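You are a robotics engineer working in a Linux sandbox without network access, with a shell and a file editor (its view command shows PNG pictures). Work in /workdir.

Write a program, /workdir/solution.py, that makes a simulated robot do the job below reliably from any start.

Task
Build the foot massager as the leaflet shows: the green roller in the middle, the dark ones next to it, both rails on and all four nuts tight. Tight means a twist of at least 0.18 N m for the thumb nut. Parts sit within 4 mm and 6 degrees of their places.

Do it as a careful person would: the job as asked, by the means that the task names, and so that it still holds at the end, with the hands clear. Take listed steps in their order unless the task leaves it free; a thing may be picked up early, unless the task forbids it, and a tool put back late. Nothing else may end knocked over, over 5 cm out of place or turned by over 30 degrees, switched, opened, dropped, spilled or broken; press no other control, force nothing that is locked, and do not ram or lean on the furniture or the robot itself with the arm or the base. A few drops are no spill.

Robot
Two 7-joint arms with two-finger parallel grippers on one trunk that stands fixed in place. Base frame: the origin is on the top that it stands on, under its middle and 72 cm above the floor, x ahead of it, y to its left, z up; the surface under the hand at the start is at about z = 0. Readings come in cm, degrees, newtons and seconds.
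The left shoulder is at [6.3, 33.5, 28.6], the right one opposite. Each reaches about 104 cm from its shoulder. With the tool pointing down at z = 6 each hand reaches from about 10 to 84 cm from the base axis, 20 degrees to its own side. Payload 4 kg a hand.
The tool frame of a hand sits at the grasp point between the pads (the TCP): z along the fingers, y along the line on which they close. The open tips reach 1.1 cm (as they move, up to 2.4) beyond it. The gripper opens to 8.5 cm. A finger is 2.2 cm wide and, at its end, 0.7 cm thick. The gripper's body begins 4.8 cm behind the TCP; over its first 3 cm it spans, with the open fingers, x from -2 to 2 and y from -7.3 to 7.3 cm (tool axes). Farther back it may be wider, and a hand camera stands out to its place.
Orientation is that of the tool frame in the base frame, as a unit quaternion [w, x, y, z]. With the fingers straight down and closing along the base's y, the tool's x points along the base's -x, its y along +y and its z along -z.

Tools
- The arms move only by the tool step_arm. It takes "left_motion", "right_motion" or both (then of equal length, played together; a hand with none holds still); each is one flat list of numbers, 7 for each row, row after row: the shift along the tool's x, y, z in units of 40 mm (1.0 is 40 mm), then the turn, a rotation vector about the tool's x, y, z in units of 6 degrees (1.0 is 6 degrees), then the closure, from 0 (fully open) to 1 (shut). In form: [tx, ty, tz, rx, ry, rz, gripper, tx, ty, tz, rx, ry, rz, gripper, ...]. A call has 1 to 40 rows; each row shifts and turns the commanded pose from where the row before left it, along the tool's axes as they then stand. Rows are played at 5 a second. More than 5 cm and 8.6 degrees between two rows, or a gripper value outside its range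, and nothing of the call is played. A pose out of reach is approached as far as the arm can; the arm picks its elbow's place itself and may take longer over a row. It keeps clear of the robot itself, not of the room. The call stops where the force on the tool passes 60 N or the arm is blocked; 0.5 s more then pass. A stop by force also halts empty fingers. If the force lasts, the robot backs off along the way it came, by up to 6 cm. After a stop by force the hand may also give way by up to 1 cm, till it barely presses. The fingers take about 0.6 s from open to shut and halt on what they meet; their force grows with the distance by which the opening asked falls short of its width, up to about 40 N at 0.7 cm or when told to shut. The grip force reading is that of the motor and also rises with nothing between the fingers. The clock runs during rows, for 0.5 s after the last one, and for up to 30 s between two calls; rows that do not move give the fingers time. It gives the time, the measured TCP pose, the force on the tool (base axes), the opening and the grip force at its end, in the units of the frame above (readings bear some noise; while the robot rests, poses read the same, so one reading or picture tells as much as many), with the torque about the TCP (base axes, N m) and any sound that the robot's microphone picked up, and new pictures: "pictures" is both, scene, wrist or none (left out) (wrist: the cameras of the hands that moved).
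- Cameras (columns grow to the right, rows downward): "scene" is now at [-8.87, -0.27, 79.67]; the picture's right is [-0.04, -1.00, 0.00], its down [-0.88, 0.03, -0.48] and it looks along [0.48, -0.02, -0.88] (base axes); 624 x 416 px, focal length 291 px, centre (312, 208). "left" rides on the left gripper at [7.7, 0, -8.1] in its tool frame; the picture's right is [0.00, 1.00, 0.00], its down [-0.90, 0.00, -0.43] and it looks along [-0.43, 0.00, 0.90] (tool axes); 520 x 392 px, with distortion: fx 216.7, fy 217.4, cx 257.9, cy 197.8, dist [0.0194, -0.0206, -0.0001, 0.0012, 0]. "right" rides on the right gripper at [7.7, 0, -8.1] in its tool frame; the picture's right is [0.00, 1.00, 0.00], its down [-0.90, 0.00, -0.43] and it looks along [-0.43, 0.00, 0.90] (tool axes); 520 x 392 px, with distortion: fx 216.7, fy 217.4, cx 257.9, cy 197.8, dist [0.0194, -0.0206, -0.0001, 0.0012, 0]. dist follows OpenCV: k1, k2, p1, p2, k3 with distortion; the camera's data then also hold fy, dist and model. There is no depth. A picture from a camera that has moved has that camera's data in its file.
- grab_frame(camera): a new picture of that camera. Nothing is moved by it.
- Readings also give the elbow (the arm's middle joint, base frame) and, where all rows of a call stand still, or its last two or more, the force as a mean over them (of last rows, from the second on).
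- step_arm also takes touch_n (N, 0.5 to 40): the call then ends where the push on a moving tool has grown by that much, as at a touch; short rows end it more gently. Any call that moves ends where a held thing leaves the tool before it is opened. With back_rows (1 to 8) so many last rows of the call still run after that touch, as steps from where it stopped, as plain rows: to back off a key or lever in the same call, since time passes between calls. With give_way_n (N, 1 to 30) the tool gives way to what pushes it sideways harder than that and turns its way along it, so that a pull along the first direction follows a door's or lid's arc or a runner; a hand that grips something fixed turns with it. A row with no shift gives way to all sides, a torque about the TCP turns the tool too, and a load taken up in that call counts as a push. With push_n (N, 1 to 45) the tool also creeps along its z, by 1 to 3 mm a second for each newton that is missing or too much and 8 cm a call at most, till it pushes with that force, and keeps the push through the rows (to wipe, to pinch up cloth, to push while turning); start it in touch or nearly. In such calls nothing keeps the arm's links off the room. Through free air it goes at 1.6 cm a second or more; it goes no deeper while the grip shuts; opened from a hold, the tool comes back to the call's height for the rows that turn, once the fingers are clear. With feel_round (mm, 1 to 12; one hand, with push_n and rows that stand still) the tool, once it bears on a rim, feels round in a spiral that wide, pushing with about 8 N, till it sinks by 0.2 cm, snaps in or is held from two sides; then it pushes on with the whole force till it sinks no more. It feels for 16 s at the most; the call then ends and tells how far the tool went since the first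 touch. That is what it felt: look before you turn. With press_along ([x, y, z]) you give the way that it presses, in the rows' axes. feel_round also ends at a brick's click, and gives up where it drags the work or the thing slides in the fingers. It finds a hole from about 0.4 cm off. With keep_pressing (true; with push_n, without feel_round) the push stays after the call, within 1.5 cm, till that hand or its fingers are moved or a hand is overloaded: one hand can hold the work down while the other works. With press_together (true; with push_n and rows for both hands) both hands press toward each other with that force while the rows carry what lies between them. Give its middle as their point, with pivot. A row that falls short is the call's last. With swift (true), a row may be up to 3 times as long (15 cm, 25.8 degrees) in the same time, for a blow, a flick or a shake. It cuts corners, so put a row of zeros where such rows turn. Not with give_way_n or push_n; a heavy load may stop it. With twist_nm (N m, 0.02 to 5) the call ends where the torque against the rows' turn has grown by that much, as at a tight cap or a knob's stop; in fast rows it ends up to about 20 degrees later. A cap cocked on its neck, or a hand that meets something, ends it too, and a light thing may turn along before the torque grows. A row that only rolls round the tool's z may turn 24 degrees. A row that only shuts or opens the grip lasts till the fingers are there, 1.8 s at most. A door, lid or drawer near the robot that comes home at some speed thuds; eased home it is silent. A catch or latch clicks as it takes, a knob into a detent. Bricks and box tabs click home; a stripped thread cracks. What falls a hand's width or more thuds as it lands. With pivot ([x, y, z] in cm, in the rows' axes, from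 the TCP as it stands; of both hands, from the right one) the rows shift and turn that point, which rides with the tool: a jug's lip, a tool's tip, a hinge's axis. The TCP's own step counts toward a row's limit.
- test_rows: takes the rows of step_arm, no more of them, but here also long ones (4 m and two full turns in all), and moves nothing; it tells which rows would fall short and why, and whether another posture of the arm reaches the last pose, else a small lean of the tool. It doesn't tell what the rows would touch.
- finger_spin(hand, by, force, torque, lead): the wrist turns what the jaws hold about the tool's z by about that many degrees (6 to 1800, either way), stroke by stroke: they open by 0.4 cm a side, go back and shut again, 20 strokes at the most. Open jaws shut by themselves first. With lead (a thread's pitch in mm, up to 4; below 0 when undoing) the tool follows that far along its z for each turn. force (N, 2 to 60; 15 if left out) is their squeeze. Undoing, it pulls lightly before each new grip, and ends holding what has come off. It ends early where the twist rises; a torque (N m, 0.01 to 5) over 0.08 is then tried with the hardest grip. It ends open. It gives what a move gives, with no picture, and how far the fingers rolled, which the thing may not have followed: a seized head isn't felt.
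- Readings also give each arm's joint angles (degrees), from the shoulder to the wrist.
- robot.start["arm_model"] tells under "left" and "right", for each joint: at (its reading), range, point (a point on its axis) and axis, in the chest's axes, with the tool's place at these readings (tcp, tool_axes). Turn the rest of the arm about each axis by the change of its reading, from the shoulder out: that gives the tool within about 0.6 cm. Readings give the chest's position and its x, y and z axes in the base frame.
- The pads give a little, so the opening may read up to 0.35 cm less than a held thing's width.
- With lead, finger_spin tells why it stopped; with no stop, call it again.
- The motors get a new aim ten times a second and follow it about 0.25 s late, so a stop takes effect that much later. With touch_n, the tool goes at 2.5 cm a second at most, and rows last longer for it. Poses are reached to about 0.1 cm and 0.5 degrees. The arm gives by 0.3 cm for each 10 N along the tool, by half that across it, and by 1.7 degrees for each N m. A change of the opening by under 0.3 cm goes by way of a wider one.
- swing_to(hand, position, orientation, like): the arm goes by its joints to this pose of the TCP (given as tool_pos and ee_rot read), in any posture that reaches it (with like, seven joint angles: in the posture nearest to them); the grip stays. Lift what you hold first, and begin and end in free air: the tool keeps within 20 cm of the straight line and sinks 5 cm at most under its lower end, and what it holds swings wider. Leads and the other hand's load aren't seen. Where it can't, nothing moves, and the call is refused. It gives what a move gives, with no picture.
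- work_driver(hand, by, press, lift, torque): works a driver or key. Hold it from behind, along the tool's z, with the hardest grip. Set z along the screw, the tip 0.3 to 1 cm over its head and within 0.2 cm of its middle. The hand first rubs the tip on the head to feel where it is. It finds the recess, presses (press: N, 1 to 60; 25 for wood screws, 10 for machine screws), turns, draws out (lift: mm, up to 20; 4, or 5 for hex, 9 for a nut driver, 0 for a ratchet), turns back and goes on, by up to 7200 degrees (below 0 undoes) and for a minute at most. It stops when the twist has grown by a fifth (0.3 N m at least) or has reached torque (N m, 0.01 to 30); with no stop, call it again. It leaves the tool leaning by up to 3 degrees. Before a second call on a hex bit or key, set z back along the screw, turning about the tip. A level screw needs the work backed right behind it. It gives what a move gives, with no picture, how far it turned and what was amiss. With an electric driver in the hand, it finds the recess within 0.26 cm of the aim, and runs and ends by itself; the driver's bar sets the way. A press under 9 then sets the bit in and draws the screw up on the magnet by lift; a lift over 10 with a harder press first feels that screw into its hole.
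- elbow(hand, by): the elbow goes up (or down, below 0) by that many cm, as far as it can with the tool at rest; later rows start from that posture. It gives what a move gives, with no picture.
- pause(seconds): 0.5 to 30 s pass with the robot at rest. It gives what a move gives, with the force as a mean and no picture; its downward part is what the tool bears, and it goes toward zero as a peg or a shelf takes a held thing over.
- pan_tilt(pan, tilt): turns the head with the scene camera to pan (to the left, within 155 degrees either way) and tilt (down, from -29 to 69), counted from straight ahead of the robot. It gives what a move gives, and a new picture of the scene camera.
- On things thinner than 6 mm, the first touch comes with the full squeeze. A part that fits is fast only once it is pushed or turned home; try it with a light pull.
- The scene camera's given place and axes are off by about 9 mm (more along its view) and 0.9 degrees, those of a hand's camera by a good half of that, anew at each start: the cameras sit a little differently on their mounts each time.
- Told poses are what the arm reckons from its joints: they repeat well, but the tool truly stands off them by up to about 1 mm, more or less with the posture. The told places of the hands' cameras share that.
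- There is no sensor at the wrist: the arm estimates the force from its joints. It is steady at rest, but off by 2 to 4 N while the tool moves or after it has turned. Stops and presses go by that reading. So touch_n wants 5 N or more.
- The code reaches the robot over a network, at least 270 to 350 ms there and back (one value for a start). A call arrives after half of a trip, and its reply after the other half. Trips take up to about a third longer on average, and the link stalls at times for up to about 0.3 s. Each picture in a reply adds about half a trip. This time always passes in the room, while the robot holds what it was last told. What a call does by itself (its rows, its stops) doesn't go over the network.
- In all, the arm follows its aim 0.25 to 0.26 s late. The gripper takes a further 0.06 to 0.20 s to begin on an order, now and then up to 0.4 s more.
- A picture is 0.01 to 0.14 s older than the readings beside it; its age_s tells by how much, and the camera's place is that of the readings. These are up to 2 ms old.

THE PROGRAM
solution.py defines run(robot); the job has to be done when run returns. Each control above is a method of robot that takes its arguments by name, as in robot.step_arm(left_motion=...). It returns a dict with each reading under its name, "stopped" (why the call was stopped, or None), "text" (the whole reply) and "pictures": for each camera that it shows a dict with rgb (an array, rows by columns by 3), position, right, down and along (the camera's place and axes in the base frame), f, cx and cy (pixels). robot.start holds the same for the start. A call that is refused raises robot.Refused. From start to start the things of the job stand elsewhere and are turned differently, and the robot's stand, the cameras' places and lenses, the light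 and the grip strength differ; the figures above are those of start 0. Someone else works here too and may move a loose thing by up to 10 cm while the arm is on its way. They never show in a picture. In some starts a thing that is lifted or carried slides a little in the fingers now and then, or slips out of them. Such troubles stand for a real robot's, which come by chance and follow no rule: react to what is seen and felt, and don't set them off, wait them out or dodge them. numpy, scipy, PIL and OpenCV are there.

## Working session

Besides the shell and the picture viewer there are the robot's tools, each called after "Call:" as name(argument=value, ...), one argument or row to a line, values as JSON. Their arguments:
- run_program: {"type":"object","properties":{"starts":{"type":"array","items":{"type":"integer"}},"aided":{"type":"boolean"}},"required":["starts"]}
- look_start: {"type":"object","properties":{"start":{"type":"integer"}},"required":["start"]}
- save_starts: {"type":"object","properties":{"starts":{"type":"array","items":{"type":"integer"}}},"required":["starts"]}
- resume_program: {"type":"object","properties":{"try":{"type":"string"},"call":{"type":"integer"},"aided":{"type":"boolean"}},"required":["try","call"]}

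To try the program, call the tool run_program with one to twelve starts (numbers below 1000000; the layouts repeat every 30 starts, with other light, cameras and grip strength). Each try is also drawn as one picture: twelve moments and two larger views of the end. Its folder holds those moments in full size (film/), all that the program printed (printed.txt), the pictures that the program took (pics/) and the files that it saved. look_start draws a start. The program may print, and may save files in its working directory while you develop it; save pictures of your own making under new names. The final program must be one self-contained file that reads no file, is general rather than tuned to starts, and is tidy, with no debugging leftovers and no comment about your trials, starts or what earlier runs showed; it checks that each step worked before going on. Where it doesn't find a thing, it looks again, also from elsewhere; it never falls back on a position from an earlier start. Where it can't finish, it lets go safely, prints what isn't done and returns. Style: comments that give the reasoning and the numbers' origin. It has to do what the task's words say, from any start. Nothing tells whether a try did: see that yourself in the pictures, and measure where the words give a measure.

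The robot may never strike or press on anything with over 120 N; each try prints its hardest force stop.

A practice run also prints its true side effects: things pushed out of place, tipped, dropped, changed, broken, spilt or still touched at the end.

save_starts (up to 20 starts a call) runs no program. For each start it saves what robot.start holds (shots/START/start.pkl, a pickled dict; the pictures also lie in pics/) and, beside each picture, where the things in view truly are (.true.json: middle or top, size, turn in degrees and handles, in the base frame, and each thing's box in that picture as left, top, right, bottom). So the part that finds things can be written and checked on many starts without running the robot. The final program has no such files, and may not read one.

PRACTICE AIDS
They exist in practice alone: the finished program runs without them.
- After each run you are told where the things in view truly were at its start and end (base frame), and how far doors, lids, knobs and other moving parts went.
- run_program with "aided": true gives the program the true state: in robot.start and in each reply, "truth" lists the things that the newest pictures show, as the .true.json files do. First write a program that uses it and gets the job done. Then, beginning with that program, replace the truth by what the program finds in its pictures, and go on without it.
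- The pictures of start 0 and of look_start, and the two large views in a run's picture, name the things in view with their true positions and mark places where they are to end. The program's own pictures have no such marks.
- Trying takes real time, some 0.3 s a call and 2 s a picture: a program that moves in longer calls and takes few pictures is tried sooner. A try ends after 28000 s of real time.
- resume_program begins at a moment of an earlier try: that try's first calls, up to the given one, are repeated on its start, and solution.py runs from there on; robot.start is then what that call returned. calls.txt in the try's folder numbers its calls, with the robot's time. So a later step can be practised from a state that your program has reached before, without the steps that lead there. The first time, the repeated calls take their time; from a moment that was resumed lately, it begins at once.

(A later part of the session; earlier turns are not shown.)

Call:
run_program(
  starts=[1,15,25,28],
  aided=true,
)

```text
start 1: the program ran to its end; ended at 70 s after 41 calls; force stops 0; side effects: none; picture: runs/013_start1/film.png
truly, at the start (base frame, cm): massager frame middle [28.1, -0.1, 3.5], turned -88.0 degrees; ribbed roller middle [35.0, 34.4, 2.9], turned -90.0 degrees; toothed roller middle [35.0, 28.2, 2.9], turned -90.0 degrees; ribbed roller middle [35.0, 22.0, 2.9], turned -90.0 degrees; cover rail middle [31.0, 41.5, 2.2], turned 0.0 degrees; toothed roller middle [35.0, -22.0, 2.9], turned -90.0 degrees; jade roller middle [35.0, -28.2, 2.9], turned -90.0 degrees; cover rail middle [37.6, -44.0, 1.5], turned -113.0 degrees; thumb nut middle [21.0, 23.0, 1.4], turned -90.0 degrees; thumb nut middle [21.0, 31.0, 1.4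], turned -90.0 degrees; thumb nut middle [19.6, -16.8, 1.1], turned 124.0 degrees; thumb nut middle [19.9, -36.0, 1.4], turned -16.0 degrees; flat batteries drawer middle [62.7, 13.8, 30.4], slid to 0.0 (shut 0.0, open 9.0); coat buttons drawer middle [62.7, 13.8, 37.0], slid to 0.0 (shut 0.0, open 9.0); hose washers drawer middle [62.7, -4.6, 37.0], slid to 0.0 (shut 0.0, open 9.0); rubber bands drawer middle [62.7, -4.6, 30.4], slid to 0.0 (shut 0.0, open 9.0)
truly, at the end (base frame, cm): massager frame middle [28.1, -0.1, 3.5], turned -88.0 degrees; ribbed roller middle [35.0, 34.4, 2.9], turned -90.0 degrees; toothed roller middle [35.0, 28.2, 2.9], turned -90.0 degrees; ribbed roller middle [35.0, 22.0, 2.9], turned -90.0 degrees; cover rail middle [31.0, 41.5, 2.2], turned 0.0 degrees; toothed roller middle [35.0, -22.0, 2.9], turned -90.0 degrees; jade roller middle [35.0, -28.2, 2.9], turned -90.0 degrees; cover rail middle [37.6, -44.0, 1.5], turned -113.0 degrees; thumb nut middle [21.0, 23.0, 1.4], turned -90.0 degrees; thumb nut middle [21.0, 31.0, 1.4], turned -90.0 degrees; thumb nut middle [19.6, -16.8, 1.1], turned 124.0 degrees; thumb nut middle [19.9, -36.0, 1.4], turned -16.0 degrees; flat batteries drawer middle [62.7, 13.8, 30.4], slid to 0.0 (shut 0.0, open 9.0); coat buttons drawer middle [62.7, 13.8, 37.0], slid to 0.0 (shut 0.0, open 9.0); spare pegs drawer middle [62.7, 4.6, 30.4], slid to 0.0 (shut 0.0, open 9.0); green spares tray middle [31.0, -31.5, 1.6], turned -90.0 degrees
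truly, parts that move: flat batteries drawer slides from 0 (shut) to 90 (open) mm: 0 at the start, 0 to 0 on the way, 0 at the end; coat buttons drawer slides from 0 (shut) to 90 (open) mm: 0 at the start, 0 to 0 on the way, 0 at the end; hose washers drawer slides from 0 (shut) to 90 (open) mm: 0 at the start, 0 to 0 on the way, 0 at the end; rubber bands drawer slides from 0 (shut) to 90 (open) mm: 0 at the start, 0 to 0 on the way, 0 at the end; spare pegs drawer slides from 0 (shut) to 90 (open) mm: 0 at the start, 0 to 0 on the way, 0 at the end; tap washers drawer slides from 0 (shut) to 90 (open) mm: 0 at the start, 0 to 0 on the way, 0 at the end
[] real 124
None right [ 33.  -30.1  30. ] err [ 0.04 -0.07 -0.11] t 69.0 None j [49.9, -6.2, 40.2, 112.7, 4.3, 72.2, -11.5] nom -7 [] real 125
{'stopped': None, 'text': 'every row is in reach', 'every row is in reach': '', 'truth': [{'name': 'massager frame', 'centre': [28.1, -0.1, 3.5], 'size': [27.0, 16.6, 6.9], 'yaw': -88.0, 'tilt': 0, 'foot_top_z': [0.0, 6.9]}, {'name': 'ribbed roller', 'centre': [35.0, 34.4, 2.9], 'size': [3.4, 16.2, 3.4], 'yaw': -90.0, 'tilt': 0, 'foot_top_z': [1.2, 4.6]}, {'name': 'toothed roller', 'centre': [35.0, 28.2, 2.9], 'size': [3.4, 16.2, 3.4], 'yaw': -90.0, 'tilt': 0, 'foot_top_z': [1.2, 4.6]}, {'name': 'ribbed roller', 'centre': [35.0, 22.0, 2.9], 'size': [3.4, 16.2, 3.4], 'yaw': -90.0, 'tilt': 0, 'foot_top_z': [1.2, 4.6]}, {'name': 'cover rail', 'centre': [31.0, 41.5, 2.2], 'size': [27.0, 2.0, 0.9], 'yaw': 0.0, 'tilt': 0, 'foot_top_z': [1.7, 2.6]}, {'name': 'toothed roller', 'centre': [35.0, -22.0, 2.9], 'size': [3.4, 16.2, 3.4], 'yaw': -90.0, 'tilt': 0, 'foot_top_z': [1.2, 4.6]}, {'name': 'jade roller', 'centre': [35.0, -28.2, 2.9], 'size': [3.4, 16.2, 3.4], 'yaw': -90.0, 'tilt': 0,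 'foot_top_z': [1.2, 4.6]}, {'name': 'cover rail', 'centre': [37.6, -44.0, 1.5], 'size': [27.0, 2.0, 0.9], 'yaw': -113.0, 'tilt': 3, 'foot_top_z': [0.5, 2.6]}, {'name': 'thumb nut', 'centre': [21.0, 23.0, 1.4], 'size': [2.6, 2.6, 1.8], 'yaw': -90.0, 'tilt': 0, 'foot_top_z': [0.5, 2.3]}, {'name': 'thumb nut', 'centre': [21.0, 31.0, 1.4], 'size': [2.6, 2.6, 1.8], 'yaw': -90.0, 'tilt': 0, 'foot_top_z': [0.5, 2.3]}, {'name': 'thumb nut', 'centre': [19.6, -16.8, 1.1], 'size': [2.6, 2.6, 1.8], 'yaw': 124.0, 'tilt': 52, 'foot_top_z': [-0.8, 3.0]}, {'name': 'thumb nut', 'centre': [19.9, -36.0, 1.4], 'size': [2.6, 2.6, 1.8], 'yaw': -16.0, 'tilt': 0, 'foot_top_z': [0.5, 2.3]}, {'name': 'flat batteries drawer', 'centre': [62.7, 13.8, 30.4], 'handles': [[56.0, 13.8, 30.0]], 'moves': 'slides', 'axis': [-1.0, 0.0, 0.0], 'now': 0.0, 'shut_open': [0.0, 9.0]}, {'name': 'coat buttons drawer', 'centre': [62.7, 13.8, 37.0], 'handles': [[56.0, 13.8, 36.6]], 'moves': 'slides', 'axis': [-1.0, 0.0, 0.0], 'now': 0.0, 'shut_open': [0.0, 9.0]}, {'name': 'spare pegs drawer', 'centre': [62.7, 4.6, 30.4], 'handles': [[56.0, 4.6, 30.0]], 'moves': 'slides', 'axis': [-1.0, 0.0, 0.0], 'now': 0.0, 'shut_open': [0.0, 9.0]}, {'name': 'green spares tray', 'centre': [31.0, -31.5, 1.6], 'size': [26.0, 29.0, 3.2], 'yaw': -90.0, 'tilt': 0, 'foot_top_z': [0.0, 3.2]}], 'pictures': {}}

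start 15: the program ran to its end; ended at 79 s after 40 calls; force stops 0; side effects: none; picture: runs/013_start15/film.png
truly, at the start (base frame, cm): massager frame middle [33.3, 4.9, 3.5], turned -86.0 degrees; ribbed roller middle [35.0, 39.4, 2.9], turned -90.0 degrees; toothed roller middle [35.0, 33.2, 2.9], turned -90.0 degrees; ribbed roller middle [35.0, 27.0, 2.9], turned -90.0 degrees; cover rail middle [31.0, 46.5, 2.2], turned 0.0 degrees; toothed roller middle [35.0, -17.0, 2.9], turned -90.0 degrees; jade roller middle [32.3, -27.6, 2.2], turned -87.0 degrees; cover rail middle [42.0, -34.3, 2.0], turned -179.0 degrees; thumb nut middle [21.0, 28.0, 1.4], turned -90.0 degrees; thumb nut middle [21.0, 36.0, 1.4], turned -90.0 degrees; thumb nut middle [21.6, -21.6, 1.4], turned -48.0 degrees; thumb nut middle [19.5, -31.7, 1.4], turned -163.0 degrees; odds and ends drawer middle [62.7, -8.8, 30.4], slid to 0.0 (shut 0.0, open 9.0); flat batteries drawer middle [62.7, 18.8, 30.4], slid to 0.0 (shut 0.0, open 9.0); rubber bands drawer middle [62.7, 0.4, 30.4], slid to 0.0 (shut 0.0, open 9.0); coat buttons drawer middle [62.7, 18.8, 37.0], slid to 0.0 (shut 0.0, open 9.0)
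truly, at the end (base frame, cm): massager frame middle [33.3, 4.9, 3.5], turned -86.0 degrees; ribbed roller middle [35.0, 39.4, 2.9], turned -90.0 degrees; toothed roller middle [35.0, 33.2, 2.9], turned -90.0 degrees; ribbed roller middle [35.0, 27.0, 2.9], turned -90.0 degrees; cover rail middle [31.0, 46.5, 2.2], turned 0.0 degrees; toothed roller middle [35.0, -17.0, 2.9], turned -90.0 degrees; jade roller middle [32.3, -27.6, 2.2], turned -87.0 degrees; cover rail middle [42.0, -34.3, 2.0], turned -179.0 degrees; thumb nut middle [21.0, 28.0, 1.4], turned -90.0 degrees; thumb nut middle [21.0, 36.0, 1.4], turned -90.0 degrees; thumb nut middle [21.6, -21.6, 1.4], turned -48.0 degrees; thumb nut middle [19.5, -31.7, 1.4], turned -163.0 degrees; green roller tray middle [31.0, 36.5, 1.6], turned -90.0 degrees; green spares tray middle [31.0, -26.5, 1.6], turned -90.0 degrees; odds and ends drawer middle [62.7, -8.8, 30.4], slid to 0.0 (shut 0.0, open 9.0); spare batteries drawer middle [62.7, -8.8, 37.0], slid to 0.0 (shut 0.0, open 9.0)
truly, parts that move: odds and ends drawer slides from 0 (shut) to 90 (open) mm: 0 at the start, 0 to 0 on the way, 0 at the end; flat batteries drawer slides from 0 (shut) to 90 (open) mm: 0 at the start, 0 to 0 on the way, 0 at the end; rubber bands drawer slides from 0 (shut) to 90 (open) mm: 0 at the start, 0 to 0 on the way, 0 at the end; coat buttons drawer slides from 0 (shut) to 90 (open) mm: 0 at the start, 0 to 0 on the way, 0 at the end; spare pegs drawer slides from 0 (shut) to 90 (open) mm: 0 at the start, 0 to 0 on the way, 0 at the end; spare batteries drawer slides from 0 (shut) to 90 (open) mm: 0 at the start, 0 to 0 on the way, 0 at the end
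42.3, -5.4, 53.8, 12.8] nom -0 [] real 130
None right [ 33.  -25.1  30. ] err [-0.01  0.06 -0.09] t 78.9 None j [-14.7, -2.0, -29.6, 109.8, -0.9, 71.7, -14.5] nom -17 [] real 131
{'stopped': None, 'text': 'every row is in reach', 'every row is in reach': '', 'truth': [{'name': 'massager frame', 'centre': [33.3, 4.9, 3.5], 'size': [27.0, 16.6, 6.9], 'yaw': -86.0, 'tilt': 0, 'foot_top_z': [0.0, 6.9]}, {'name': 'ribbed roller', 'centre': [35.0, 39.4, 2.9], 'size': [3.4, 16.2, 3.4], 'yaw': -90.0, 'tilt': 0, 'foot_top_z': [1.2, 4.6]}, {'name': 'toothed roller', 'centre': [35.0, 33.2, 2.9], 'size': [3.4, 16.2, 3.4], 'yaw': -90.0, 'tilt': 0, 'foot_top_z': [1.2, 4.6]}, {'name': 'ribbed roller', 'centre': [35.0, 27.0, 2.9], 'size': [3.4, 16.2, 3.4], 'yaw': -90.0, 'tilt': 0, 'foot_top_z': [1.2, 4.6]}, {'name': 'cover rail', 'centre': [31.0, 46.5, 2.2], 'size': [27.0, 2.0, 0.9], 'yaw': 0.0, 'tilt': 0, 'foot_top_z': [1.7, 2.6]}, {'name': 'toothed roller', 'centre': [35.0, -17.0, 2.9], 'size': [3.4, 16.2, 3.4], 'yaw': -90.0, 'tilt': 0, 'foot_top_z': [1.2, 4.6]}, {'name': 'jade roller', 'centre': [32.3, -27.6, 2.2], 'size': [3.4, 16.2, 3.4], 'yaw': -87.0, 'tilt': 5, 'foot_top_z': [0.4, 4.1]}, {'name': 'cover rail', 'centre': [42.0, -34.3, 2.0], 'size': [27.0, 2.0, 0.9], 'yaw': -179.0, 'tilt': 39, 'foot_top_z': [0.5, 3.4]}, {'name': 'thumb nut', 'centre': [21.0, 28.0, 1.4], 'size': [2.6, 2.6, 1.8], 'yaw': -90.0, 'tilt': 0, 'foot_top_z': [0.5, 2.3]}, {'name': 'thumb nut', 'centre': [21.0, 36.0, 1.4], 'size': [2.6, 2.6, 1.8], 'yaw': -90.0, 'tilt': 0, 'foot_top_z': [0.5, 2.3]}, {'name': 'thumb nut', 'centre': [21.6, -21.6, 1.4], 'size': [2.6, 2.6, 1.8], 'yaw': -48.0, 'tilt': 0, 'foot_top_z': [0.5, 2.3]}, {'name': 'thumb nut', 'centre': [19.5, -31.7, 1.4], 'size': [2.6, 2.6, 1.8], 'yaw': -163.0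, 'tilt': 0, 'foot_top_z': [0.5, 2.3]}, {'name': 'green roller tray', 'centre': [31.0, 36.5, 1.6], 'size': [26.0, 29.0, 3.2], 'yaw': -90.0, 'tilt': 0, 'foot_top_z': [0.0, 3.2]}, {'name': 'green spares tray', 'centre': [31.0, -26.5, 1.6], 'size': [26.0, 29.0, 3.2], 'yaw': -90.0, 'tilt': 0, 'foot_top_z': [0.0, 3.2]}, {'name': 'odds and ends drawer', 'centre': [62.7, -8.8, 30.4], 'handles': [[56.0, -8.8, 30.0]], 'moves': 'slides', 'axis': [-1.0, 0.0, 0.0], 'now': 0.0, 'shut_open': [0.0, 9.0]}, {'name': 'spare batteries drawer', 'centre': [62.7, -8.8, 37.0], 'handles': [[56.0, -8.8, 36.6]], 'moves': 'slides', 'axis': [-1.0, 0.0, 0.0], 'now': 0.0, 'shut_open': [0.0, 9.0]}], 'pictures': {}}

start 25: the program ran to its end; ended at 67 s after 41 calls; force stops 0; side effects: none; picture: runs/013_start25/film.png
truly, at the start (base frame, cm): massager frame middle [27.1, -1.2, 3.5], turned -90.0 degrees; ribbed roller middle [35.0, 34.4, 2.9], turned -90.0 degrees; toothed roller middle [35.0, 28.2, 2.9], turned -90.0 degrees; ribbed roller middle [35.0, 22.0, 2.9], turned -90.0 degrees; cover rail middle [31.0, 41.5, 2.2], turned 0.0 degrees; toothed roller middle [39.7, -13.4, 2.3], turned 2.0 degrees; jade roller middle [38.8, -31.0, 2.2], turned 39.0 degrees; cover rail middle [31.0, -41.5, 2.2], turned 0.0 degrees; thumb nut middle [19.0, 20.0, 1.4], turned -136.0 degrees; thumb nut middle [21.0, 31.0, 1.4], turned -90.0 degrees; thumb nut middle [25.2, -23.4, 1.4], turned -17.0 degrees; thumb nut middle [25.3, -36.0, 1.4], turned 159.0 degrees; odds and ends drawer middle [62.7, -13.8, 30.4], slid to 0.0 (shut 0.0, open 9.0); spare batteries drawer middle [62.7, -13.8, 37.0], slid to 0.0 (shut 0.0, open 9.0); flat batteries drawer middle [62.7, 13.8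, 30.4], slid to 0.0 (shut 0.0, open 9.0); rubber bands drawer middle [62.7, -4.6, 30.4], slid to 0.0 (shut 0.0, open 9.0)
truly, at the end (base frame, cm): massager frame middle [27.1, -1.2, 3.5], turned -90.0 degrees; ribbed roller middle [35.0, 34.4, 2.9], turned -90.0 degrees; toothed roller middle [35.0, 28.2, 2.9], turned -90.0 degrees; ribbed roller middle [35.0, 22.0, 2.9], turned -90.0 degrees; cover rail middle [31.0, 41.5, 2.2], turned 0.0 degrees; toothed roller middle [39.7, -13.4, 2.3], turned 2.0 degrees; jade roller middle [38.8, -31.0, 2.2], turned 39.0 degrees; cover rail middle [31.0, -41.5, 2.2], turned 0.0 degrees; thumb nut middle [19.0, 20.0, 1.4], turned -136.0 degrees; thumb nut middle [21.0, 31.0, 1.4], turned -90.0 degrees; thumb nut middle [25.2, -23.4, 1.4], turned -17.0 degrees; thumb nut middle [25.3, -36.0, 1.4], turned 159.0 degrees; flat batteries drawer middle [62.7, 13.8, 30.4], slid to 0.0 (shut 0.0, open 9.0); green roller tray middle [31.0, 31.5, 1.6], turned -90.0 degrees; coat buttons drawer middle [62.7, 13.8, 37.0], slid to 0.0 (shut 0.0, open 9.0); green spares tray middle [31.0, -31.5, 1.6], turned -90.0 degrees
truly, parts that move: odds and ends drawer slides from 0 (shut) to 90 (open) mm: 0 at the start, 0 to 0 on the way, 0 at the end; spare batteries drawer slides from 0 (shut) to 90 (open) mm: 0 at the start, 0 to 0 on the way, 0 at the end; flat batteries drawer slides from 0 (shut) to 90 (open) mm: 0 at the start, 0 to 0 on the way, 0 at the end; rubber bands drawer slides from 0 (shut) to 90 (open) mm: 0 at the start, 0 to 0 on the way, 0 at the end; coat buttons drawer slides from 0 (shut) to 90 (open) mm: 0 at the start, 0 to 0 on the way, 0 at the end; spare pegs drawer slides from 0 (shut) to 90 (open) mm: 0 at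 the start, 0 to 0 on the way, 0 at the end
, 0.1, 7.3, 142.1, -0.6, 37.5, 2.9] nom 0 [] real 125
None right [ 33.  -31.2  30. ] err [ 0.07  0.   -0.16] t 66.6 None j [3.9, -4.0, 0.5, 112.1, -0.1, 71.6, -3.2] nom -5 [] real 126
{'stopped': None, 'text': 'every row is in reach', 'every row is in reach': '', 'truth': [{'name': 'massager frame', 'centre': [27.1, -1.2, 3.5], 'size': [27.0, 16.6, 6.9], 'yaw': -90.0, 'tilt': 0, 'foot_top_z': [0.0, 6.9]}, {'name': 'ribbed roller', 'centre': [35.0, 34.4, 2.9], 'size': [3.4, 16.2, 3.4], 'yaw': -90.0, 'tilt': 0, 'foot_top_z': [1.2, 4.6]}, {'name': 'toothed roller', 'centre': [35.0, 28.2, 2.9], 'size': [3.4, 16.2, 3.4], 'yaw': -90.0, 'tilt': 0, 'foot_top_z': [1.2, 4.6]}, {'name': 'ribbed roller', 'centre': [35.0, 22.0, 2.9], 'size': [3.4, 16.2, 3.4], 'yaw': -90.0, 'tilt': 0, 'foot_top_z': [1.2, 4.6]}, {'name': 'cover rail', 'centre': [31.0, 41.5, 2.2], 'size': [27.0, 2.0, 0.9], 'yaw': 0.0, 'tilt': 0, 'foot_top_z': [1.7, 2.6]}, {'name': 'toothed roller', 'centre': [39.7, -13.4, 2.3], 'size': [3.4, 16.2, 3.4], 'yaw': 2.0, 'tilt': 12, 'foot_top_z': [-0.5, 5.1]}, {'name': 'jade roller', 'centre': [38.8, -31.0, 2.2], 'size': [3.4, 16.2, 3.4], 'yaw': 39.0, 'tilt': 11, 'foot_top_z': [0.2, 4.2]}, {'name': 'cover rail', 'centre': [31.0, -41.5, 2.2], 'size': [27.0, 2.0, 0.9], 'yaw': 0.0, 'tilt': 0, 'foot_top_z': [1.7, 2.6]}, {'name': 'thumb nut', 'centre': [19.0, 20.0, 1.4], 'size': [2.6, 2.6, 1.8], 'yaw': -136.0, 'tilt': 0, 'foot_top_z': [0.5, 2.3]}, {'name': 'thumb nut', 'centre': [21.0, 31.0, 1.4], 'size': [2.6, 2.6, 1.8], 'yaw': -90.0, 'tilt': 0, 'foot_top_z': [0.5, 2.3]}, {'name': 'thumb nut', 'centre': [25.2, -23.4, 1.4], 'size': [2.6, 2.6, 1.8], 'yaw': -17.0, 'tilt': 0, 'foot_top_z': [0.5, 2.3]}, {'name': 'thumb nut', 'centre': [25.3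, -36.0, 1.4], 'size': [2.6, 2.6, 1.8], 'yaw': 159.0, 'tilt': 0, 'foot_top_z': [0.5, 2.3]}, {'name': 'flat batteries drawer', 'centre': [62.7, 13.8, 30.4], 'handles': [[56.0, 13.8, 30.0]], 'moves': 'slides', 'axis': [-1.0, 0.0, 0.0], 'now': 0.0, 'shut_open': [0.0, 9.0]}, {'name': 'green roller tray', 'centre': [31.0, 31.5, 1.6], 'size': [26.0, 29.0, 3.2], 'yaw': -90.0, 'tilt': 0, 'foot_top_z': [0.0, 3.2]}, {'name': 'coat buttons drawer', 'centre': [62.7, 13.8, 37.0], 'handles': [[56.0, 13.8, 36.6]], 'moves': 'slides', 'axis': [-1.0, 0.0, 0.0], 'now': 0.0, 'shut_open': [0.0, 9.0]}, {'name': 'green spares tray', 'centre': [31.0, -31.5, 1.6], 'size': [26.0, 29.0, 3.2], 'yaw': -90.0, 'tilt': 0, 'foot_top_z': [0.0, 3.2]}], 'pictures': {}}

start 28: the program ran to its end; ended at 70 s after 41 calls; force stops 0; side effects: none; picture: runs/013_start28/film.png
truly, at the start (base frame, cm): massager frame middle [28.5, 0.0, 3.5], turned -90.0 degrees; ribbed roller middle [35.0, 34.4, 2.9], turned -90.0 degrees; toothed roller middle [35.0, 28.2, 2.9], turned -90.0 degrees; ribbed roller middle [35.0, 22.0, 2.9], turned -90.0 degrees; cover rail middle [31.0, 41.5, 2.2], turned 0.0 degrees; toothed roller middle [26.2, -15.4, 1.7], turned -91.0 degrees; jade roller middle [35.0, -28.2, 2.9], turned -90.0 degrees; cover rail middle [38.8, -38.0, 1.7], turned -14.0 degrees; thumb nut middle [16.9, 10.6, 0.9], turned 52.0 degrees; thumb nut middle [21.0, 31.0, 1.4], turned -90.0 degrees; thumb nut middle [21.0, -23.0, 1.4], turned -90.0 degrees; thumb nut middle [23.2, -28.1, 1.4], turned -64.0 degrees; odds and ends drawer middle [62.7, -13.8, 30.4], slid to 0.0 (shut 0.0, open 9.0); spare batteries drawer middle [62.7, -13.8, 37.0], slid to 0.0 (shut 0.0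, open 9.0); rubber bands drawer middle [62.7, -4.6, 30.4], slid to 0.0 (shut 0.0, open 9.0); hose washers drawer middle [62.7, -4.6, 37.0], slid to 0.0 (shut 0.0, open 9.0)
truly, at the end (base frame, cm): massager frame middle [28.5, 0.0, 3.5], turned -90.0 degrees; ribbed roller middle [35.0, 34.4, 2.9], turned -90.0 degrees; toothed roller middle [35.0, 28.2, 2.9], turned -90.0 degrees; ribbed roller middle [35.0, 22.0, 2.9], turned -90.0 degrees; cover rail middle [31.0, 41.5, 2.2], turned 0.0 degrees; toothed roller middle [26.2, -15.4, 1.7], turned -91.0 degrees; jade roller middle [35.0, -28.2, 2.9], turned -90.0 degrees; cover rail middle [38.8, -38.0, 1.7], turned -14.0 degrees; thumb nut middle [16.9, 10.6, 0.9], turned 52.0 degrees; thumb nut middle [21.0, 31.0, 1.4], turned -90.0 degrees; thumb nut middle [21.0, -23.0, 1.4], turned -90.0 degrees; thumb nut middle [23.2, -28.1, 1.4], turned -64.0 degrees; green roller tray middle [31.0, 31.5, 1.6], turned -90.0 degrees; green spares tray middle [31.0, -31.5, 1.6], turned -90.0 degrees; flat batteries drawer middle [62.7, 13.8, 30.4], slid to 0.0 (shut 0.0, open 9.0); coat buttons drawer middle [62.7, 13.8, 37.0], slid to 0.0 (shut 0.0, open 9.0)
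truly, parts that move: odds and ends drawer slides from 0 (shut) to 90 (open) mm: 0 at the start, 0 to 0 on the way, 0 at the end; spare batteries drawer slides from 0 (shut) to 90 (open) mm: 0 at the start, 0 to 0 on the way, 0 at the end; rubber bands drawer slides from 0 (shut) to 90 (open) mm: 0 at the start, 0 to 0 on the way, 0 at the end; hose washers drawer slides from 0 (shut) to 90 (open) mm: 0 at the start, 0 to 0 on the way, 0 at the end; coat buttons drawer slides from 0 (shut) to 90 (open) mm: 0 at the start, 0 to 0 on the way, 0 at the end; flat batteries drawer slides from 0 (shut) to 90 (open) mm: 0 at the start, 0 to 0 on the way, 0 at the end
 -4.4, 14.8, 143.2, 1.6, 41.0, 0.7] nom 0 [] real 124
None right [ 33. -30.  30.] err [ 0.02 -0.19  0.05] t 69.0 None j [25.1, -4.7, 18.2, 112.2, 1.3, 72.0, -7.5] nom -7 [] real 125
{'stopped': None, 'text': 'every row is in reach', 'every row is in reach': '', 'truth': [{'name': 'massager frame', 'centre': [28.5, 0.0, 3.5], 'size': [27.0, 16.6, 6.9], 'yaw': -90.0, 'tilt': 0, 'foot_top_z': [0.0, 6.9]}, {'name': 'ribbed roller', 'centre': [35.0, 34.4, 2.9], 'size': [3.4, 16.2, 3.4], 'yaw': -90.0, 'tilt': 0, 'foot_top_z': [1.2, 4.6]}, {'name': 'toothed roller', 'centre': [35.0, 28.2, 2.9], 'size': [3.4, 16.2, 3.4], 'yaw': -90.0, 'tilt': 0, 'foot_top_z': [1.2, 4.6]}, {'name': 'ribbed roller', 'centre': [35.0, 22.0, 2.9], 'size': [3.4, 16.2, 3.4], 'yaw': -90.0, 'tilt': 0, 'foot_top_z': [1.2, 4.6]}, {'name': 'cover rail', 'centre': [31.0, 41.5, 2.2], 'size': [27.0, 2.0, 0.9], 'yaw': 0.0, 'tilt': 0, 'foot_top_z': [1.7, 2.6]}, {'name': 'toothed roller', 'centre': [26.2, -15.4, 1.7], 'size': [3.4, 16.2, 3.4], 'yaw': -91.0, 'tilt': 79, 'foot_top_z': [-0.3, 3.7]}, {'name': 'jade roller', 'centre': [35.0, -28.2, 2.9], 'size':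 [3.4, 16.2, 3.4], 'yaw': -90.0, 'tilt': 0, 'foot_top_z': [1.2, 4.6]}, {'name': 'cover rail', 'centre': [38.8, -38.0, 1.7], 'size': [27.0, 2.0, 0.9], 'yaw': -14.0, 'tilt': 23, 'foot_top_z': [0.5, 2.9]}, {'name': 'thumb nut', 'centre': [16.9, 10.6, 0.9], 'size': [2.6, 2.6, 1.8], 'yaw': 52.0, 'tilt': 0, 'foot_top_z': [0.0, 1.8]}, {'name': 'thumb nut', 'centre': [21.0, 31.0, 1.4], 'size': [2.6, 2.6, 1.8], 'yaw': -90.0, 'tilt': 0, 'foot_top_z': [0.5, 2.3]}, {'name': 'thumb nut', 'centre': [21.0, -23.0, 1.4], 'size': [2.6, 2.6, 1.8], 'yaw': -90.0, 'tilt': 0, 'foot_top_z': [0.5, 2.3]}, {'name': 'thumb nut', 'centre': [23.2, -28.1, 1.4], 'size': [2.6, 2.6, 1.8], 'yaw': -64.0, 'tilt': 0, 'foot_top_z': [0.5, 2.3]}, {'name': 'green roller tray', 'centre': [31.0, 31.5, 1.6], 'size': [26.0, 29.0, 3.2], 'yaw': -90.0, 'tilt': 0, 'foot_top_z': [0.0, 3.2]}, {'name': 'green spares tray', 'centre': [31.0, -31.5, 1.6], 'size': [26.0, 29.0, 3.2], 'yaw': -90.0, 'tilt': 0, 'foot_top_z': [0.0, 3.2]}, {'name': 'flat batteries drawer', 'centre': [62.7, 13.8, 30.4], 'handles': [[56.0, 13.8, 30.0]], 'moves': 'slides', 'axis': [-1.0, 0.0, 0.0], 'now': 0.0, 'shut_open': [0.0, 9.0]}, {'name': 'coat buttons drawer', 'centre': [62.7, 13.8, 37.0], 'handles': [[56.0, 13.8, 36.6]], 'moves': 'slides', 'axis': [-1.0, 0.0, 0.0], 'now': 0.0, 'shut_open': [0.0, 9.0]}], 'pictures': {}}
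```

```bash
cd /workdir; ls runs; cut -c1-260 runs/013_start1/printed.txt; for d in runs/01[3-6]*; do head -1 $d/printed.txt | awk '{print $NF}'; grep real $d/printed.txt | tail -1 | awk '{print $NF}'; done
```

```text
002_start1
004_start0
005_start0
006_start0
007_start0
008_start0
009_start0
010_start0
011_start0
012_start0
013_start1
013_start15
013_start25
013_start28
None left [33. 27. 30.] err [16.63  4.61 -1.3 ] t 3.4 None j [-34.5, 68.4, -118.2, 86.3, 67.6, 117.5, 175.6] nom -166 [('left hand out of reach, approached as far as the arm can', 'row 1 (row 1: joint 6, 7 at its end (1 is at the shoulder); short by 0.5 cm and
None right [ 33. -27.  30.] err [ 0.01 -0.03 -0.03] t 3.4 None j [4.2, -2.9, -7.6, 110.8, -0.4, 72.1, 168.4] nom 166 [('left hand out of reach, approached as far as the arm can', 'row 1 (row 1: joint 6, 7 at its end (1 is at the shoulder); short by 0.5 cm and 
survey left [33. 27. 30.] err [16.46  4.5  -1.34] t 4.5 None j [-34.7, 68.4, -118.4, 87.1, 67.6, 117.2, 175.5] nom 14 [('left hand out of reach, approached as far as the arm can', 'row 1 (row 1: joint 6, 7 at its end (1 is at the shoulder); short by 1.0 cm and
survey right [ 33. -27.  30.] err [ 0.   -0.03 -0.04] t 4.5 None j [3.9, -2.9, -7.9, 110.8, -0.4, 72.1, 160.3] nom -14 [('left hand out of reach, approached as far as the arm can', 'row 1 (row 1: joint 6, 7 at its end (1 is at the shoulder); short by 1.0 cm an
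park left [33.  29.9 30. ] err [16.27  1.47 -1.34] t 5.9 None j [-34.7, 68.3, -118.5, 87.5, 67.4, 117.1, 175.6] nom 8 [('left hand out of reach, approached as far as the arm can', 'row 1 (row 1: joint 6, 7 at its end (1 is at the shoulder); short by 0.9 cm and
park right [ 33.  -30.1  30. ] err [ 0.44  6.19 -0.01] t 5.9 None j [6.9, -1.0, -11.1, 108.9, -0.1, 72.1, 154.0] nom -7 [('left hand out of reach, approached as far as the arm can', 'row 1 (row 1: joint 6, 7 at its end (1 is at the shoulder); short by 0.9 cm a
cal0 left [31.02  5.57 17.  ] err [18.14 25.7  11.54] t 7.3 None j [-34.7, 68.4, -118.5, 87.8, 67.3, 117.0, 175.8] nom -119 [('left hand out of reach, approached as far as the arm can', 'row 1 (row 1: joint 6, 7 at its end (1 is at the shoulder); short by 0.8 
cal1 left [27.43 -0.18 11.  ] err [21.52 31.26 17.43] t 8.5 None j [-34.2, 69.0, -119.3, 88.3, 67.6, 117.7, 175.3] nom -19 [('left hand out of reach, approached as far as the arm can', 'row 1 (row 1: joint 6, 7 at its end (1 is at the shoulder); short by 1.4 c
cal2 left [25.18 -4.77 16.  ] err [21.7  32.93 11.38] t 9.9 None j [-31.3, 70.4, -121.0, 93.4, 66.7, 117.3, 175.3] nom 77 [('left hand out of reach, approached as far as the arm can', 'row 2 (row 2: joint 6, 7 at its end (1 is at the shoulder); short by 3.3 cm
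A toothed roller [np.float64(35.0), np.float64(28.2), np.float64(2.9)] left [27.  31.2 16. ] err [19.83 -3.01 11.31] t 11.2 None j [-31.3, 70.5, -121.0, 93.6, 66.6, 117.3, 175.6] nom -84 [('left hand out of reach, approached as far as the arm can', 'row 1 (row
B toothed roller [np.float64(35.0), np.float64(28.2), np.float64(2.9)] left [35.  28.2 11.4] err [11.72 -0.11 15.79] t 12.9 None j [-31.3, 70.6, -121.1, 93.9, 66.6, 117.2, 175.7] nom -80 [('left hand out of reach, approached as far as the arm can', 'row 1 (row
None left [46.72 28.09 27.19] err [-0.12 -0.08 -0.06] t 14.2 None j [-31.3, 70.6, -121.2, 94.5, 66.7, 117.0, 175.7] nom -82 [('left hand out of reach, approached as far as the arm can', 'row 1 (row 1: joint 6, 7 at its end (1 is at the shoulder); short by 0.1 
A ribbed roller [np.float64(35.0), np.float64(22.0), np.float64(2.9)] left [27. 25. 16.] err [19.54  2.91 11.11] t 16.8 None j [-31.2, 70.6, -121.2, 94.6, 66.6, 117.0, 175.9] nom -68 [('left hand out of reach, approached as far as the arm can', 'row 1 (row 1: 
B ribbed roller [np.float64(35.0), np.float64(22.0), np.float64(2.9)] left [35.  22.  11.4] err [11.45  5.9  15.58] t 18.5 None j [-31.0, 71.1, -121.7, 94.9, 66.8, 117.4, 175.4] nom -68 [('left hand out of reach, approached as far as the arm can', 'row 1 (row 
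None left [46.45 27.9  26.98] err [-0.11 -0.09  0.  ] t 19.8 None j [-31.1, 71.0, -121.9, 95.6, 66.9, 117.2, 175.4] nom -82 [('left hand out of reach, approached as far as the arm can', 'row 1 (row 1: joint 6, 7 at its end (1 is at the shoulder); short by 0.1 
A cover rail [np.float64(31.0), np.float64(41.5), np.float64(2.2)] left [28.  33.5 16. ] err [18.25 -5.68 10.94] t 21.3 None j [-31.1, 71.0, -121.9, 95.8, 66.9, 117.1, 175.3] nom 0 [('left hand out of reach, approached as far as the arm can', 'row 1 (row 1: jo
B cover rail [np.float64(31.0), np.float64(41.5), np.float64(2.2)] left [31.  41.5 10.7] err [ 15.16 -13.68  16.14] t 23.1 None j [-31.1, 71.1, -121.9, 96.1, 66.8, 117.1, 175.6] nom -18 [('left hand out of reach, approached as far as the arm can', 'row 1 (row 
None left [46.16 27.82 26.84] err [-0.11 -0.11 -0.08] t 24.3 None j [-31.0, 71.2, -122.0, 96.4, 66.8, 117.0, 175.7] nom 8 [('left hand out of reach, approached as far as the arm can', 'row 1 (row 1: joint 6, 7 at its end (1 is at the shoulder); short by 0.1 cm
A thumb nut [np.float64(21.0), np.float64(23.0), np.float64(1.4)] left [13.91 18.23 16.61] err [32.55  8.58  9.78] t 25.8 None j [-29.4, 72.0, -122.1, 96.3, 68.1, 117.3, 175.2] nom 28 [('left hand out of reach, approached as far as the arm can', 'row 1 (row 1:
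B thumb nut [np.float64(21.0), np.float64(23.0), np.float64(1.4)] left [21.   23.   15.65] err [25.19  3.68 10.56] t 27.1 None j [-29.4, 72.2, -122.3, 97.0, 68.0, 117.2, 175.5] nom 0 [('left hand out of reach, approached as far as the arm can', 'row 1 (row 1: 
None left [46.19 26.68 26.21] err [-0.1  -0.1   0.01] t 28.3 None j [-29.3, 72.2, -122.2, 97.1, 67.8, 117.1, 175.2] nom -26 [('left hand out of reach, approached as far as the arm can', 'row 1 (row 1: joint 6, 7 at its end (1 is at the shoulder); short by 0.1 
None left [33.  29.9 30. ] err [13.1  -3.31 -3.78] t 29.9 None j [-29.3, 72.2, -122.3, 97.1, 67.9, 117.2, 175.7] nom 8 [('left hand out of reach, approached as far as the arm can', 'row 1 (row 1: joint 6, 7 at its end (1 is at the shoulder); short by 0.4 cm an
cal0 right [31.02 -5.78 17.  ] err [0.01 0.03 0.03] t 31.9 None j [30.1, 19.9, -21.7, 112.0, 9.0, 49.6, 110.2] nom 119 [] real 96
cal1 right [27.42 -0.02 11.  ] err [0.03 0.01 0.02] t 35.4 None j [58.0, 26.9, 2.0, 113.1, -1.9, 39.8, 22.1] nom 19 [] real 99
cal2 right [25.18  4.58 16.  ] err [0.07 0.02 0.03] t 38.8 None j [81.4, 25.9, 26.5, 105.0, -14.8, 52.2, -61.4] nom -77 [] real 102
A toothed roller [np.float64(35.0), np.float64(-22.0), np.float64(2.9)] right [ 27. -25.  16.] err [-0.02  0.04 -0.15] t 42.7 None j [39.0, 2.3, 19.5, 137.0, -1.5, 40.9, 71.3] nom 68 [] real 105
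B toothed roller [np.float64(35.0), np.float64(-22.0), np.float64(2.9)] right [ 35.  -22.   11.4] err [ 0.06  0.09 -0.1 ] t 44.5 None j [33.9, 19.0, 16.9, 128.0, -10.3, 34.2, 80.6] nom 68 [] real 106
None right [ 35. -22.  15.] err [ 0.02 -0.01 -0.05] t 45.9 None j [35.2, 13.9, 18.1, 125.1, -7.0, 41.6, 77.5] nom 68 [] real 107
A jade roller [np.float64(35.0), np.float64(-28.2), np.float64(2.9)] right [ 27.  -31.2  16. ] err [-0.05  0.07 -0.13] t 47.5 None j [26.6, 0.0, 22.8, 139.3, -0.7, 40.5, 86.6] nom 84 [] real 108
B jade roller [np.float64(35.0), np.float64(-28.2), np.float64(2.9)] right [ 35.  -28.2  11.4] err [ 0.01  0.04 -0.14] t 49.4 None j [26.7, 17.7, 22.1, 130.8, -12.7, 33.3, 94.9] nom 80 [] real 110
None right [ 35.  -28.2  15. ] err [ 0.04 -0.04 -0.1 ] t 50.8 None j [28.8, 12.3, 23.7, 127.9, -8.2, 40.9, 90.5] nom 80 [] real 111
A cover rail [np.float64(37.6), np.float64(-44.0), np.float64(1.5)] right [ 29.06 -43.64  16.  ] err [-0.04 -0.01 -0.18] t 52.6 None j [7.7, 6.5, 36.5, 133.4, -6.1, 41.5, 100.0] nom 91 [] real 113
B cover rail [np.float64(37.6), np.float64(-44.0), np.float64(1.5)] right [ 37.6 -44.   10. ] err [-0.02  0.01 -0.23] t 54.5 None j [4.1, 25.0, 30.8, 125.2, -22.1, 35.1, 109.7] nom 86 [] real 114
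None right [ 37.6 -44.   15. ] err [ 0.01  0.   -0.15] t 55.9 None j [8.0, 18.2, 34.6, 121.6, -15.0, 44.1, 103.0] nom 86 [] real 115
A thumb nut [np.float64(19.6), np.float64(-16.8), np.float64(1.1)] right [ 23.99 -24.13  16.  ] err [-0.01  0.05 -0.03] t 58.4 None j [50.0, -1.4, 23.8, 140.4, 0.9, 41.0, 24.3] nom 24 [] real 117
B thumb nut [np.float64(19.6), np.float64(-16.8), np.float64(1.1)] right [ 19.6 -16.8  11.6] err [ 0.09  0.05 -0.06] t 60.3 None j [61.5, 8.6, 13.7, 143.3, -4.3, 28.6, 7.0] nom 0 [] real 119
None right [ 19.6 -16.8  15. ] err [ 0.1   0.01 -0.07] t 61.5 None j [62.5, 2.1, 13.8, 139.8, -1.1, 38.1, 3.2] nom 0 [] real 119
A thumb nut [np.float64(19.9), np.float64(-36.0), np.float64(1.4)] right [ 18.4  -27.59  19.31] err [ 0.01  0.08 -0.16] t 64.2 None j [47.2, -17.4, 17.4, 143.4, 6.0, 53.4, -44.9] nom -36 [] real 121
B thumb nut [np.float64(19.9), np.float64(-36.0), np.float64(1.4)] right [ 19.9  -36.    19.08] err [-0.03  0.05 -0.14] t 66.0 None j [42.6, -21.7, 38.4, 143.5, 15.8, 55.1, -26.3] nom 0 [] real 123
None right [ 19.9  -36.    19.08] err [-0.03  0.05 -0.15] t 67.2 None j [42.6, -21.7, 38.2, 143.5, 15.8, 55.0, -26.4] nom 0 [] real 124
None right [ 33.  -30.1  30. ] err [ 0.04 -0.07 -0.11] t 69.0 None j [49.9, -6.2, 40.2, 112.7, 4.3, 72.2, -11.5] nom -7 [] real 125
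{'stopped': None, 'text': 'every row is in reach', 'every row is in reach': '', 'truth': [{'name': 'massager frame', 'centre': [28.1, -0.1, 3.5], 'size': [27.0, 16.6, 6.9], 'yaw': -88.0, 'tilt': 0, 'foot_top_z': [0.0, 6.9]}, {'name': 'ribbed roller', 'centre':
71
125
72
131
72
126
71
125
```

```bash
cd /workdir; python - <<'EOF'
import pickle
for k in range(30):
    s=pickle.load(open(f'shots/{k}/start.pkl','rb'))
    print(k,[round(v) for v in s['left_tool_pos']],[round(v) for v in s['left_joint angles']],[round(v) for v in s['left_elbow']],'|',[round(v) for v in s['right_tool_pos']],[round(v) for v in s['right_joint angles']],[round(v) for v in s['right_elbow']])
EOF
grep " left" runs/013_start15/printed.txt | cut -c1-200 | head -20
```

```text
0 [46, 42, 30] [31, 23, 64, 91, -21, 79, -145] [21, 25, 67] | [45, -8, 28] [16, 26, -26, 82, 12, 76, 137] [23, -29, 67]
1 [53, 33, 29] [-36, 38, -66, 80, 34, 84, 151] [26, 48, 62] | [36, -10, 36] [21, 10, -19, 87, 3, 84, 140] [13, -31, 70]
2 [44, 13, 25] [7, 23, -30, 92, 12, 68, 140] [22, 32, 67] | [45, -31, 30] [-48, 39, -89, 93, 39, 87, 136] [23, -53, 62]
3 [46, 29, 29] [-41, 31, -74, 92, 30, 80, 144] [21, 48, 65] | [44, -12, 31] [4, 22, -36, 83, 13, 79, 139] [22, -32, 68]
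4 [40, 22, 32] [-39, 32, -90, 94, 32, 86, 126] [22, 48, 65] | [44, -13, 32] [0, 21, -40, 82, 13, 81, 140] [21, -34, 68]
5 [45, 44, 33] [10, 14, 33, 89, -8, 79, -156] [16, 32, 69] | [37, 5, 29] [50, 26, 0, 75, 0, 79, 130] [18, -19, 66]
6 [54, 7, 32] [16, 35, -26, 58, 15, 90, 142] [29, 27, 63] | [46, -29, 34] [-43, 32, -82, 85, 32, 90, 143] [21, -49, 65]
7 [40, 22, 33] [-40, 33, -93, 93, 33, 89, 126] [22, 48, 64] | [45, -10, 28] [10, 24, -31, 84, 12, 75, 138] [23, -31, 67]
8 [41, 20, 35] [-3, 10, -28, 89, 5, 82, 155] [13, 34, 70] | [50, -22, 29] [-20, 31, -56, 83, 26, 80, 142] [26, -41, 65]
9 [48, 26, 27] [-30, 29, -60, 92, 26, 74, 146] [23, 44, 66] | [46, -6, 27] [20, 26, -22, 81, 10, 75, 138] [24, -27, 66]
10 [44, 32, 34] [-50, 32, -86, 89, 32, 89, 144] [19, 50, 65] | [43, -16, 25] [-5, 22, -41, 96, 15, 68, 140] [21, -35, 68]
11 [47, 28, 28] [-37, 32, -71, 91, 30, 79, 143] [23, 47, 65] | [45, -7, 29] [20, 24, -20, 80, 8, 77, 140] [22, -28, 67]
12 [48, 25, 33] [-21, 23, -48, 81, 17, 83, 154] [20, 39, 68] | [43, -15, 29] [-3, 20, -39, 90, 13, 74, 142] [20, -34, 68]
13 [48, 50, 25] [10, 27, 48, 90, -21, 72, -138] [25, 30, 66] | [45, -7, 29] [22, 25, -18, 80, 8, 76, 140] [23, -27, 67]
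14 [45, 30, 28] [-45, 34, -79, 94, 34, 80, 141] [21, 50, 64] | [46, -5, 27] [28, 27, -12, 79, 6, 74, 140] [23, -25, 66]
15 [48, 40, 32] [26, 21, 51, 86, -16, 81, -154] [20, 27, 68] | [37, -4, 29] [36, 18, -9, 89, 3, 74, 135] [16, -26, 69]
16 [41, 21, 30] [-36, 30, -83, 96, 30, 81, 129] [22, 46, 65] | [37, -6, 32] [34, 15, -10, 86, 3, 79, 136] [15, -27, 69]
17 [39, 25, 33] [-48, 33, -99, 96, 33, 90, 127] [20, 51, 64] | [45, -8, 36] [18, 23, -23, 70, 9, 88, 140] [22, -28, 67]
18 [37, 27, 33] [120, -35, 71, 103, 32, 90, 127] [19, 53, 63] | [36, -9, 35] [22, 11, -19, 87, 4, 82, 138] [14, -30, 70]
19 [47, 26, 35] [-24, 21, -48, 80, 15, 86, 156] [19, 40, 68] | [45, -10, 27] [10, 24, -30, 86, 12, 74, 138] [23, -31, 67]
20 [48, 25, 26] [-16, 23, -38, 91, 14, 71, 156] [21, 38, 68] | [44, -14, 30] [1, 20, -36, 87, 12, 76, 142] [20, -33, 68]
21 [41, 21, 27] [-7, 13, -32, 101, 7, 69, 154] [15, 35, 70] | [37, -6, 34] [32, 15, -12, 84, 3, 81, 136] [15, -28, 69]
22 [44, 32, 30] [-52, 29, -80, 95, 29, 81, 148] [18, 49, 66] | [37, -5, 34] [34, 15, -10, 83, 2, 83, 136] [15, -27, 69]
23 [44, 14, 25] [-1, 24, -40, 94, 16, 69, 137] [23, 34, 67] | [42, -18, 33] [-14, 16, -48, 89, 12, 80, 146] [17, -37, 69]
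24 [48, 25, 25] [-11, 23, -31, 92, 12, 68, 157] [21, 37, 68] | [45, -9, 30] [12, 24, -29, 81, 12, 78, 138] [23, -30, 67]
25 [46, 28, 28] [-37, 28, -65, 93, 26, 76, 148] [21, 45, 66] | [43, -15, 33] [-6, 19, -44, 84, 13, 82, 142] [19, -35, 68]
26 [39, 24, 30] [-46, 29, -90, 100, 29, 81, 131] [19, 48, 66] | [45, -9, 29] [12, 24, -29, 82, 12, 77, 138] [23, -30, 67]
27 [49, 48, 30] [5, 22, 35, 83, -13, 79, -149] [22, 32, 68] | [38, -1, 33] [47, 19, 3, 78, -1, 82, 135] [16, -23, 68]
28 [43, 33, 36] [122, -40, 76, 90, 39, 99, 136] [21, 55, 61] | [44, -14, 29] [1, 20, -35, 89, 12, 75, 142] [20, -34, 68]
29 [41, 36, 28] [112, -38, 81, 105, 38, 84, 141] [16, 56, 62] | [45, -8, 27] [18, 26, -23, 84, 10, 73, 138] [23, -28, 67]
None left [33. 27. 30.] err [0.   0.   0.01] t 3.9 None j [105.3, 19.6, 117.3, 112.5, -17.8, 77.3, -162.6] nom -166 [] real 72
survey left [33. 27. 30.] err [-0.04  0.07 -0.03] t 7.3 None j [62.4, 63.7, 139.1, 112.3, -41.3, 117.5, -175.4] nom 14 [('left hand out of reach, approached as far as the arm can', 'row 9 (row 9: join
park left [33.  34.9 30. ] err [-0.15 -7.67 -0.14] t 9.8 None j [62.3, 63.8, 139.6, 112.8, -41.3, 117.3, -175.6] nom -3 [('left hand out of reach, approached as far as the arm can', 'row 1 (row 1: joi
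cal0 left [36.05 11.09 17.  ] err [ 0.01  0.04 -0.04] t 12.4 None j [84.6, 71.8, 114.3, 113.8, -62.8, 103.5, -166.9] nom -120 [] real 81
cal1 left [32.11  4.65 11.  ] err [3.31 5.66 5.09] t 14.0 None j [81.1, 83.2, 124.5, 114.8, -67.4, 117.3, -175.3] nom -18 [('left hand out of reach, approached as far as the arm can', 'row 2 (row 2: j
cal2 left [30.55 -0.29 16.  ] err [ 4.83 10.7   0.07] t 15.2 None j [81.0, 83.1, 124.5, 115.0, -67.3, 117.3, -175.5] nom 78 [('left hand out of reach, approached as far as the arm can', 'row 1 (row 1:
A toothed roller [np.float64(35.0), np.float64(33.2), np.float64(2.9)] left [43.  36.2 16. ] err [ -3.63 -11.8   -0.08] t 17.0 None j [58.2, 83.2, 126.4, 119.3, -63.9, 117.5, -175.6] nom -94 [('left h
B toothed roller [np.float64(35.0), np.float64(33.2), np.float64(2.9)] left [35.  33.2 11.4] err [0.01 0.04 0.01] t 18.9 None j [45.2, 87.4, 126.8, 132.5, -61.7, 114.0, -175.6] nom -89 [] real 87
None left [35.  33.2 15. ] err [0.02 0.01 0.05] t 20.1 None j [45.2, 83.2, 130.7, 129.3, -56.8, 115.0, -175.6] nom -89 [] real 88
A ribbed roller [np.float64(35.0), np.float64(27.0), np.float64(2.9)] left [43. 30. 16.] err [-7.44  3.   -0.84] t 21.6 None j [44.1, 84.6, 131.7, 128.3, -57.3, 117.6, -175.4] nom -85 [('left hand out
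B ribbed roller [np.float64(35.0), np.float64(27.0), np.float64(2.9)] left [35.  27.  11.4] err [0.47 5.8  3.44] t 23.4 None j [44.5, 85.0, 131.5, 128.7, -57.5, 117.5, -175.1] nom -77 [('left hand out
None left [35.47 32.8  15.  ] err [-0.17  0.06 -0.01] t 24.8 None j [44.4, 84.6, 131.8, 128.9, -57.0, 117.4, -175.1] nom -89 [] real 91
A cover rail [np.float64(31.0), np.float64(46.5), np.float64(2.2)] left [28.  38.5 16. ] err [ 7.3  -5.64 -1.01] t 26.4 None j [44.4, 84.7, 131.8, 128.9, -57.0, 117.4, -175.1] nom -13 [('left hand out
B cover rail [np.float64(31.0), np.float64(46.5), np.float64(2.2)] left [31.  46.5 10.7] err [  4.16 -13.45   4.26] t 28.1 None j [44.0, 84.6, 131.9, 129.1, -56.8, 117.3, -175.5] nom -28 [('left hand 
None left [35.16 33.05 15.  ] err [-0.13  0.09  0.01] t 29.4 None j [43.9, 84.6, 132.0, 129.3, -56.6, 117.2, -175.6] nom 1 [('left hand out of reach, approached as far as the arm can', 'row 1 (row 1: 
A thumb nut [np.float64(21.0), np.float64(28.0), np.float64(1.4)] left [15.39 21.56 18.27] err [ 7.68 31.18 -0.2 ] t 31.6 None j [11.8, 56.4, 118.1, 130.5, -47.6, 86.9, -124.7] nom 32 [] real 97
B thumb nut [np.float64(21.0), np.float64(28.0), np.float64(1.4)] left [21.   28.   17.75] err [ 1.14 13.18 -1.6 ] t 34.5 None j [34.6, 59.4, 132.2, 143.6, -39.8, 86.3, -172.6] nom 0 [('left hand out 
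None left [22.14 41.18 16.15] err [0.   0.02 0.02] t 35.8 None j [34.1, 59.8, 132.4, 143.6, -39.8, 86.8, -173.6] nom -46 [('left hand out of reach, approached as far as the arm can', "row 1 (row 1: th
None left [33.  34.9 30. ] err [-10.86   6.3  -13.84] t 37.3 None j [34.2, 59.7, 132.4, 143.6, -39.8, 86.8, -173.5] nom -3 [('left hand out of reach, approached as far as the arm can', "row 1 (row 1: 
```

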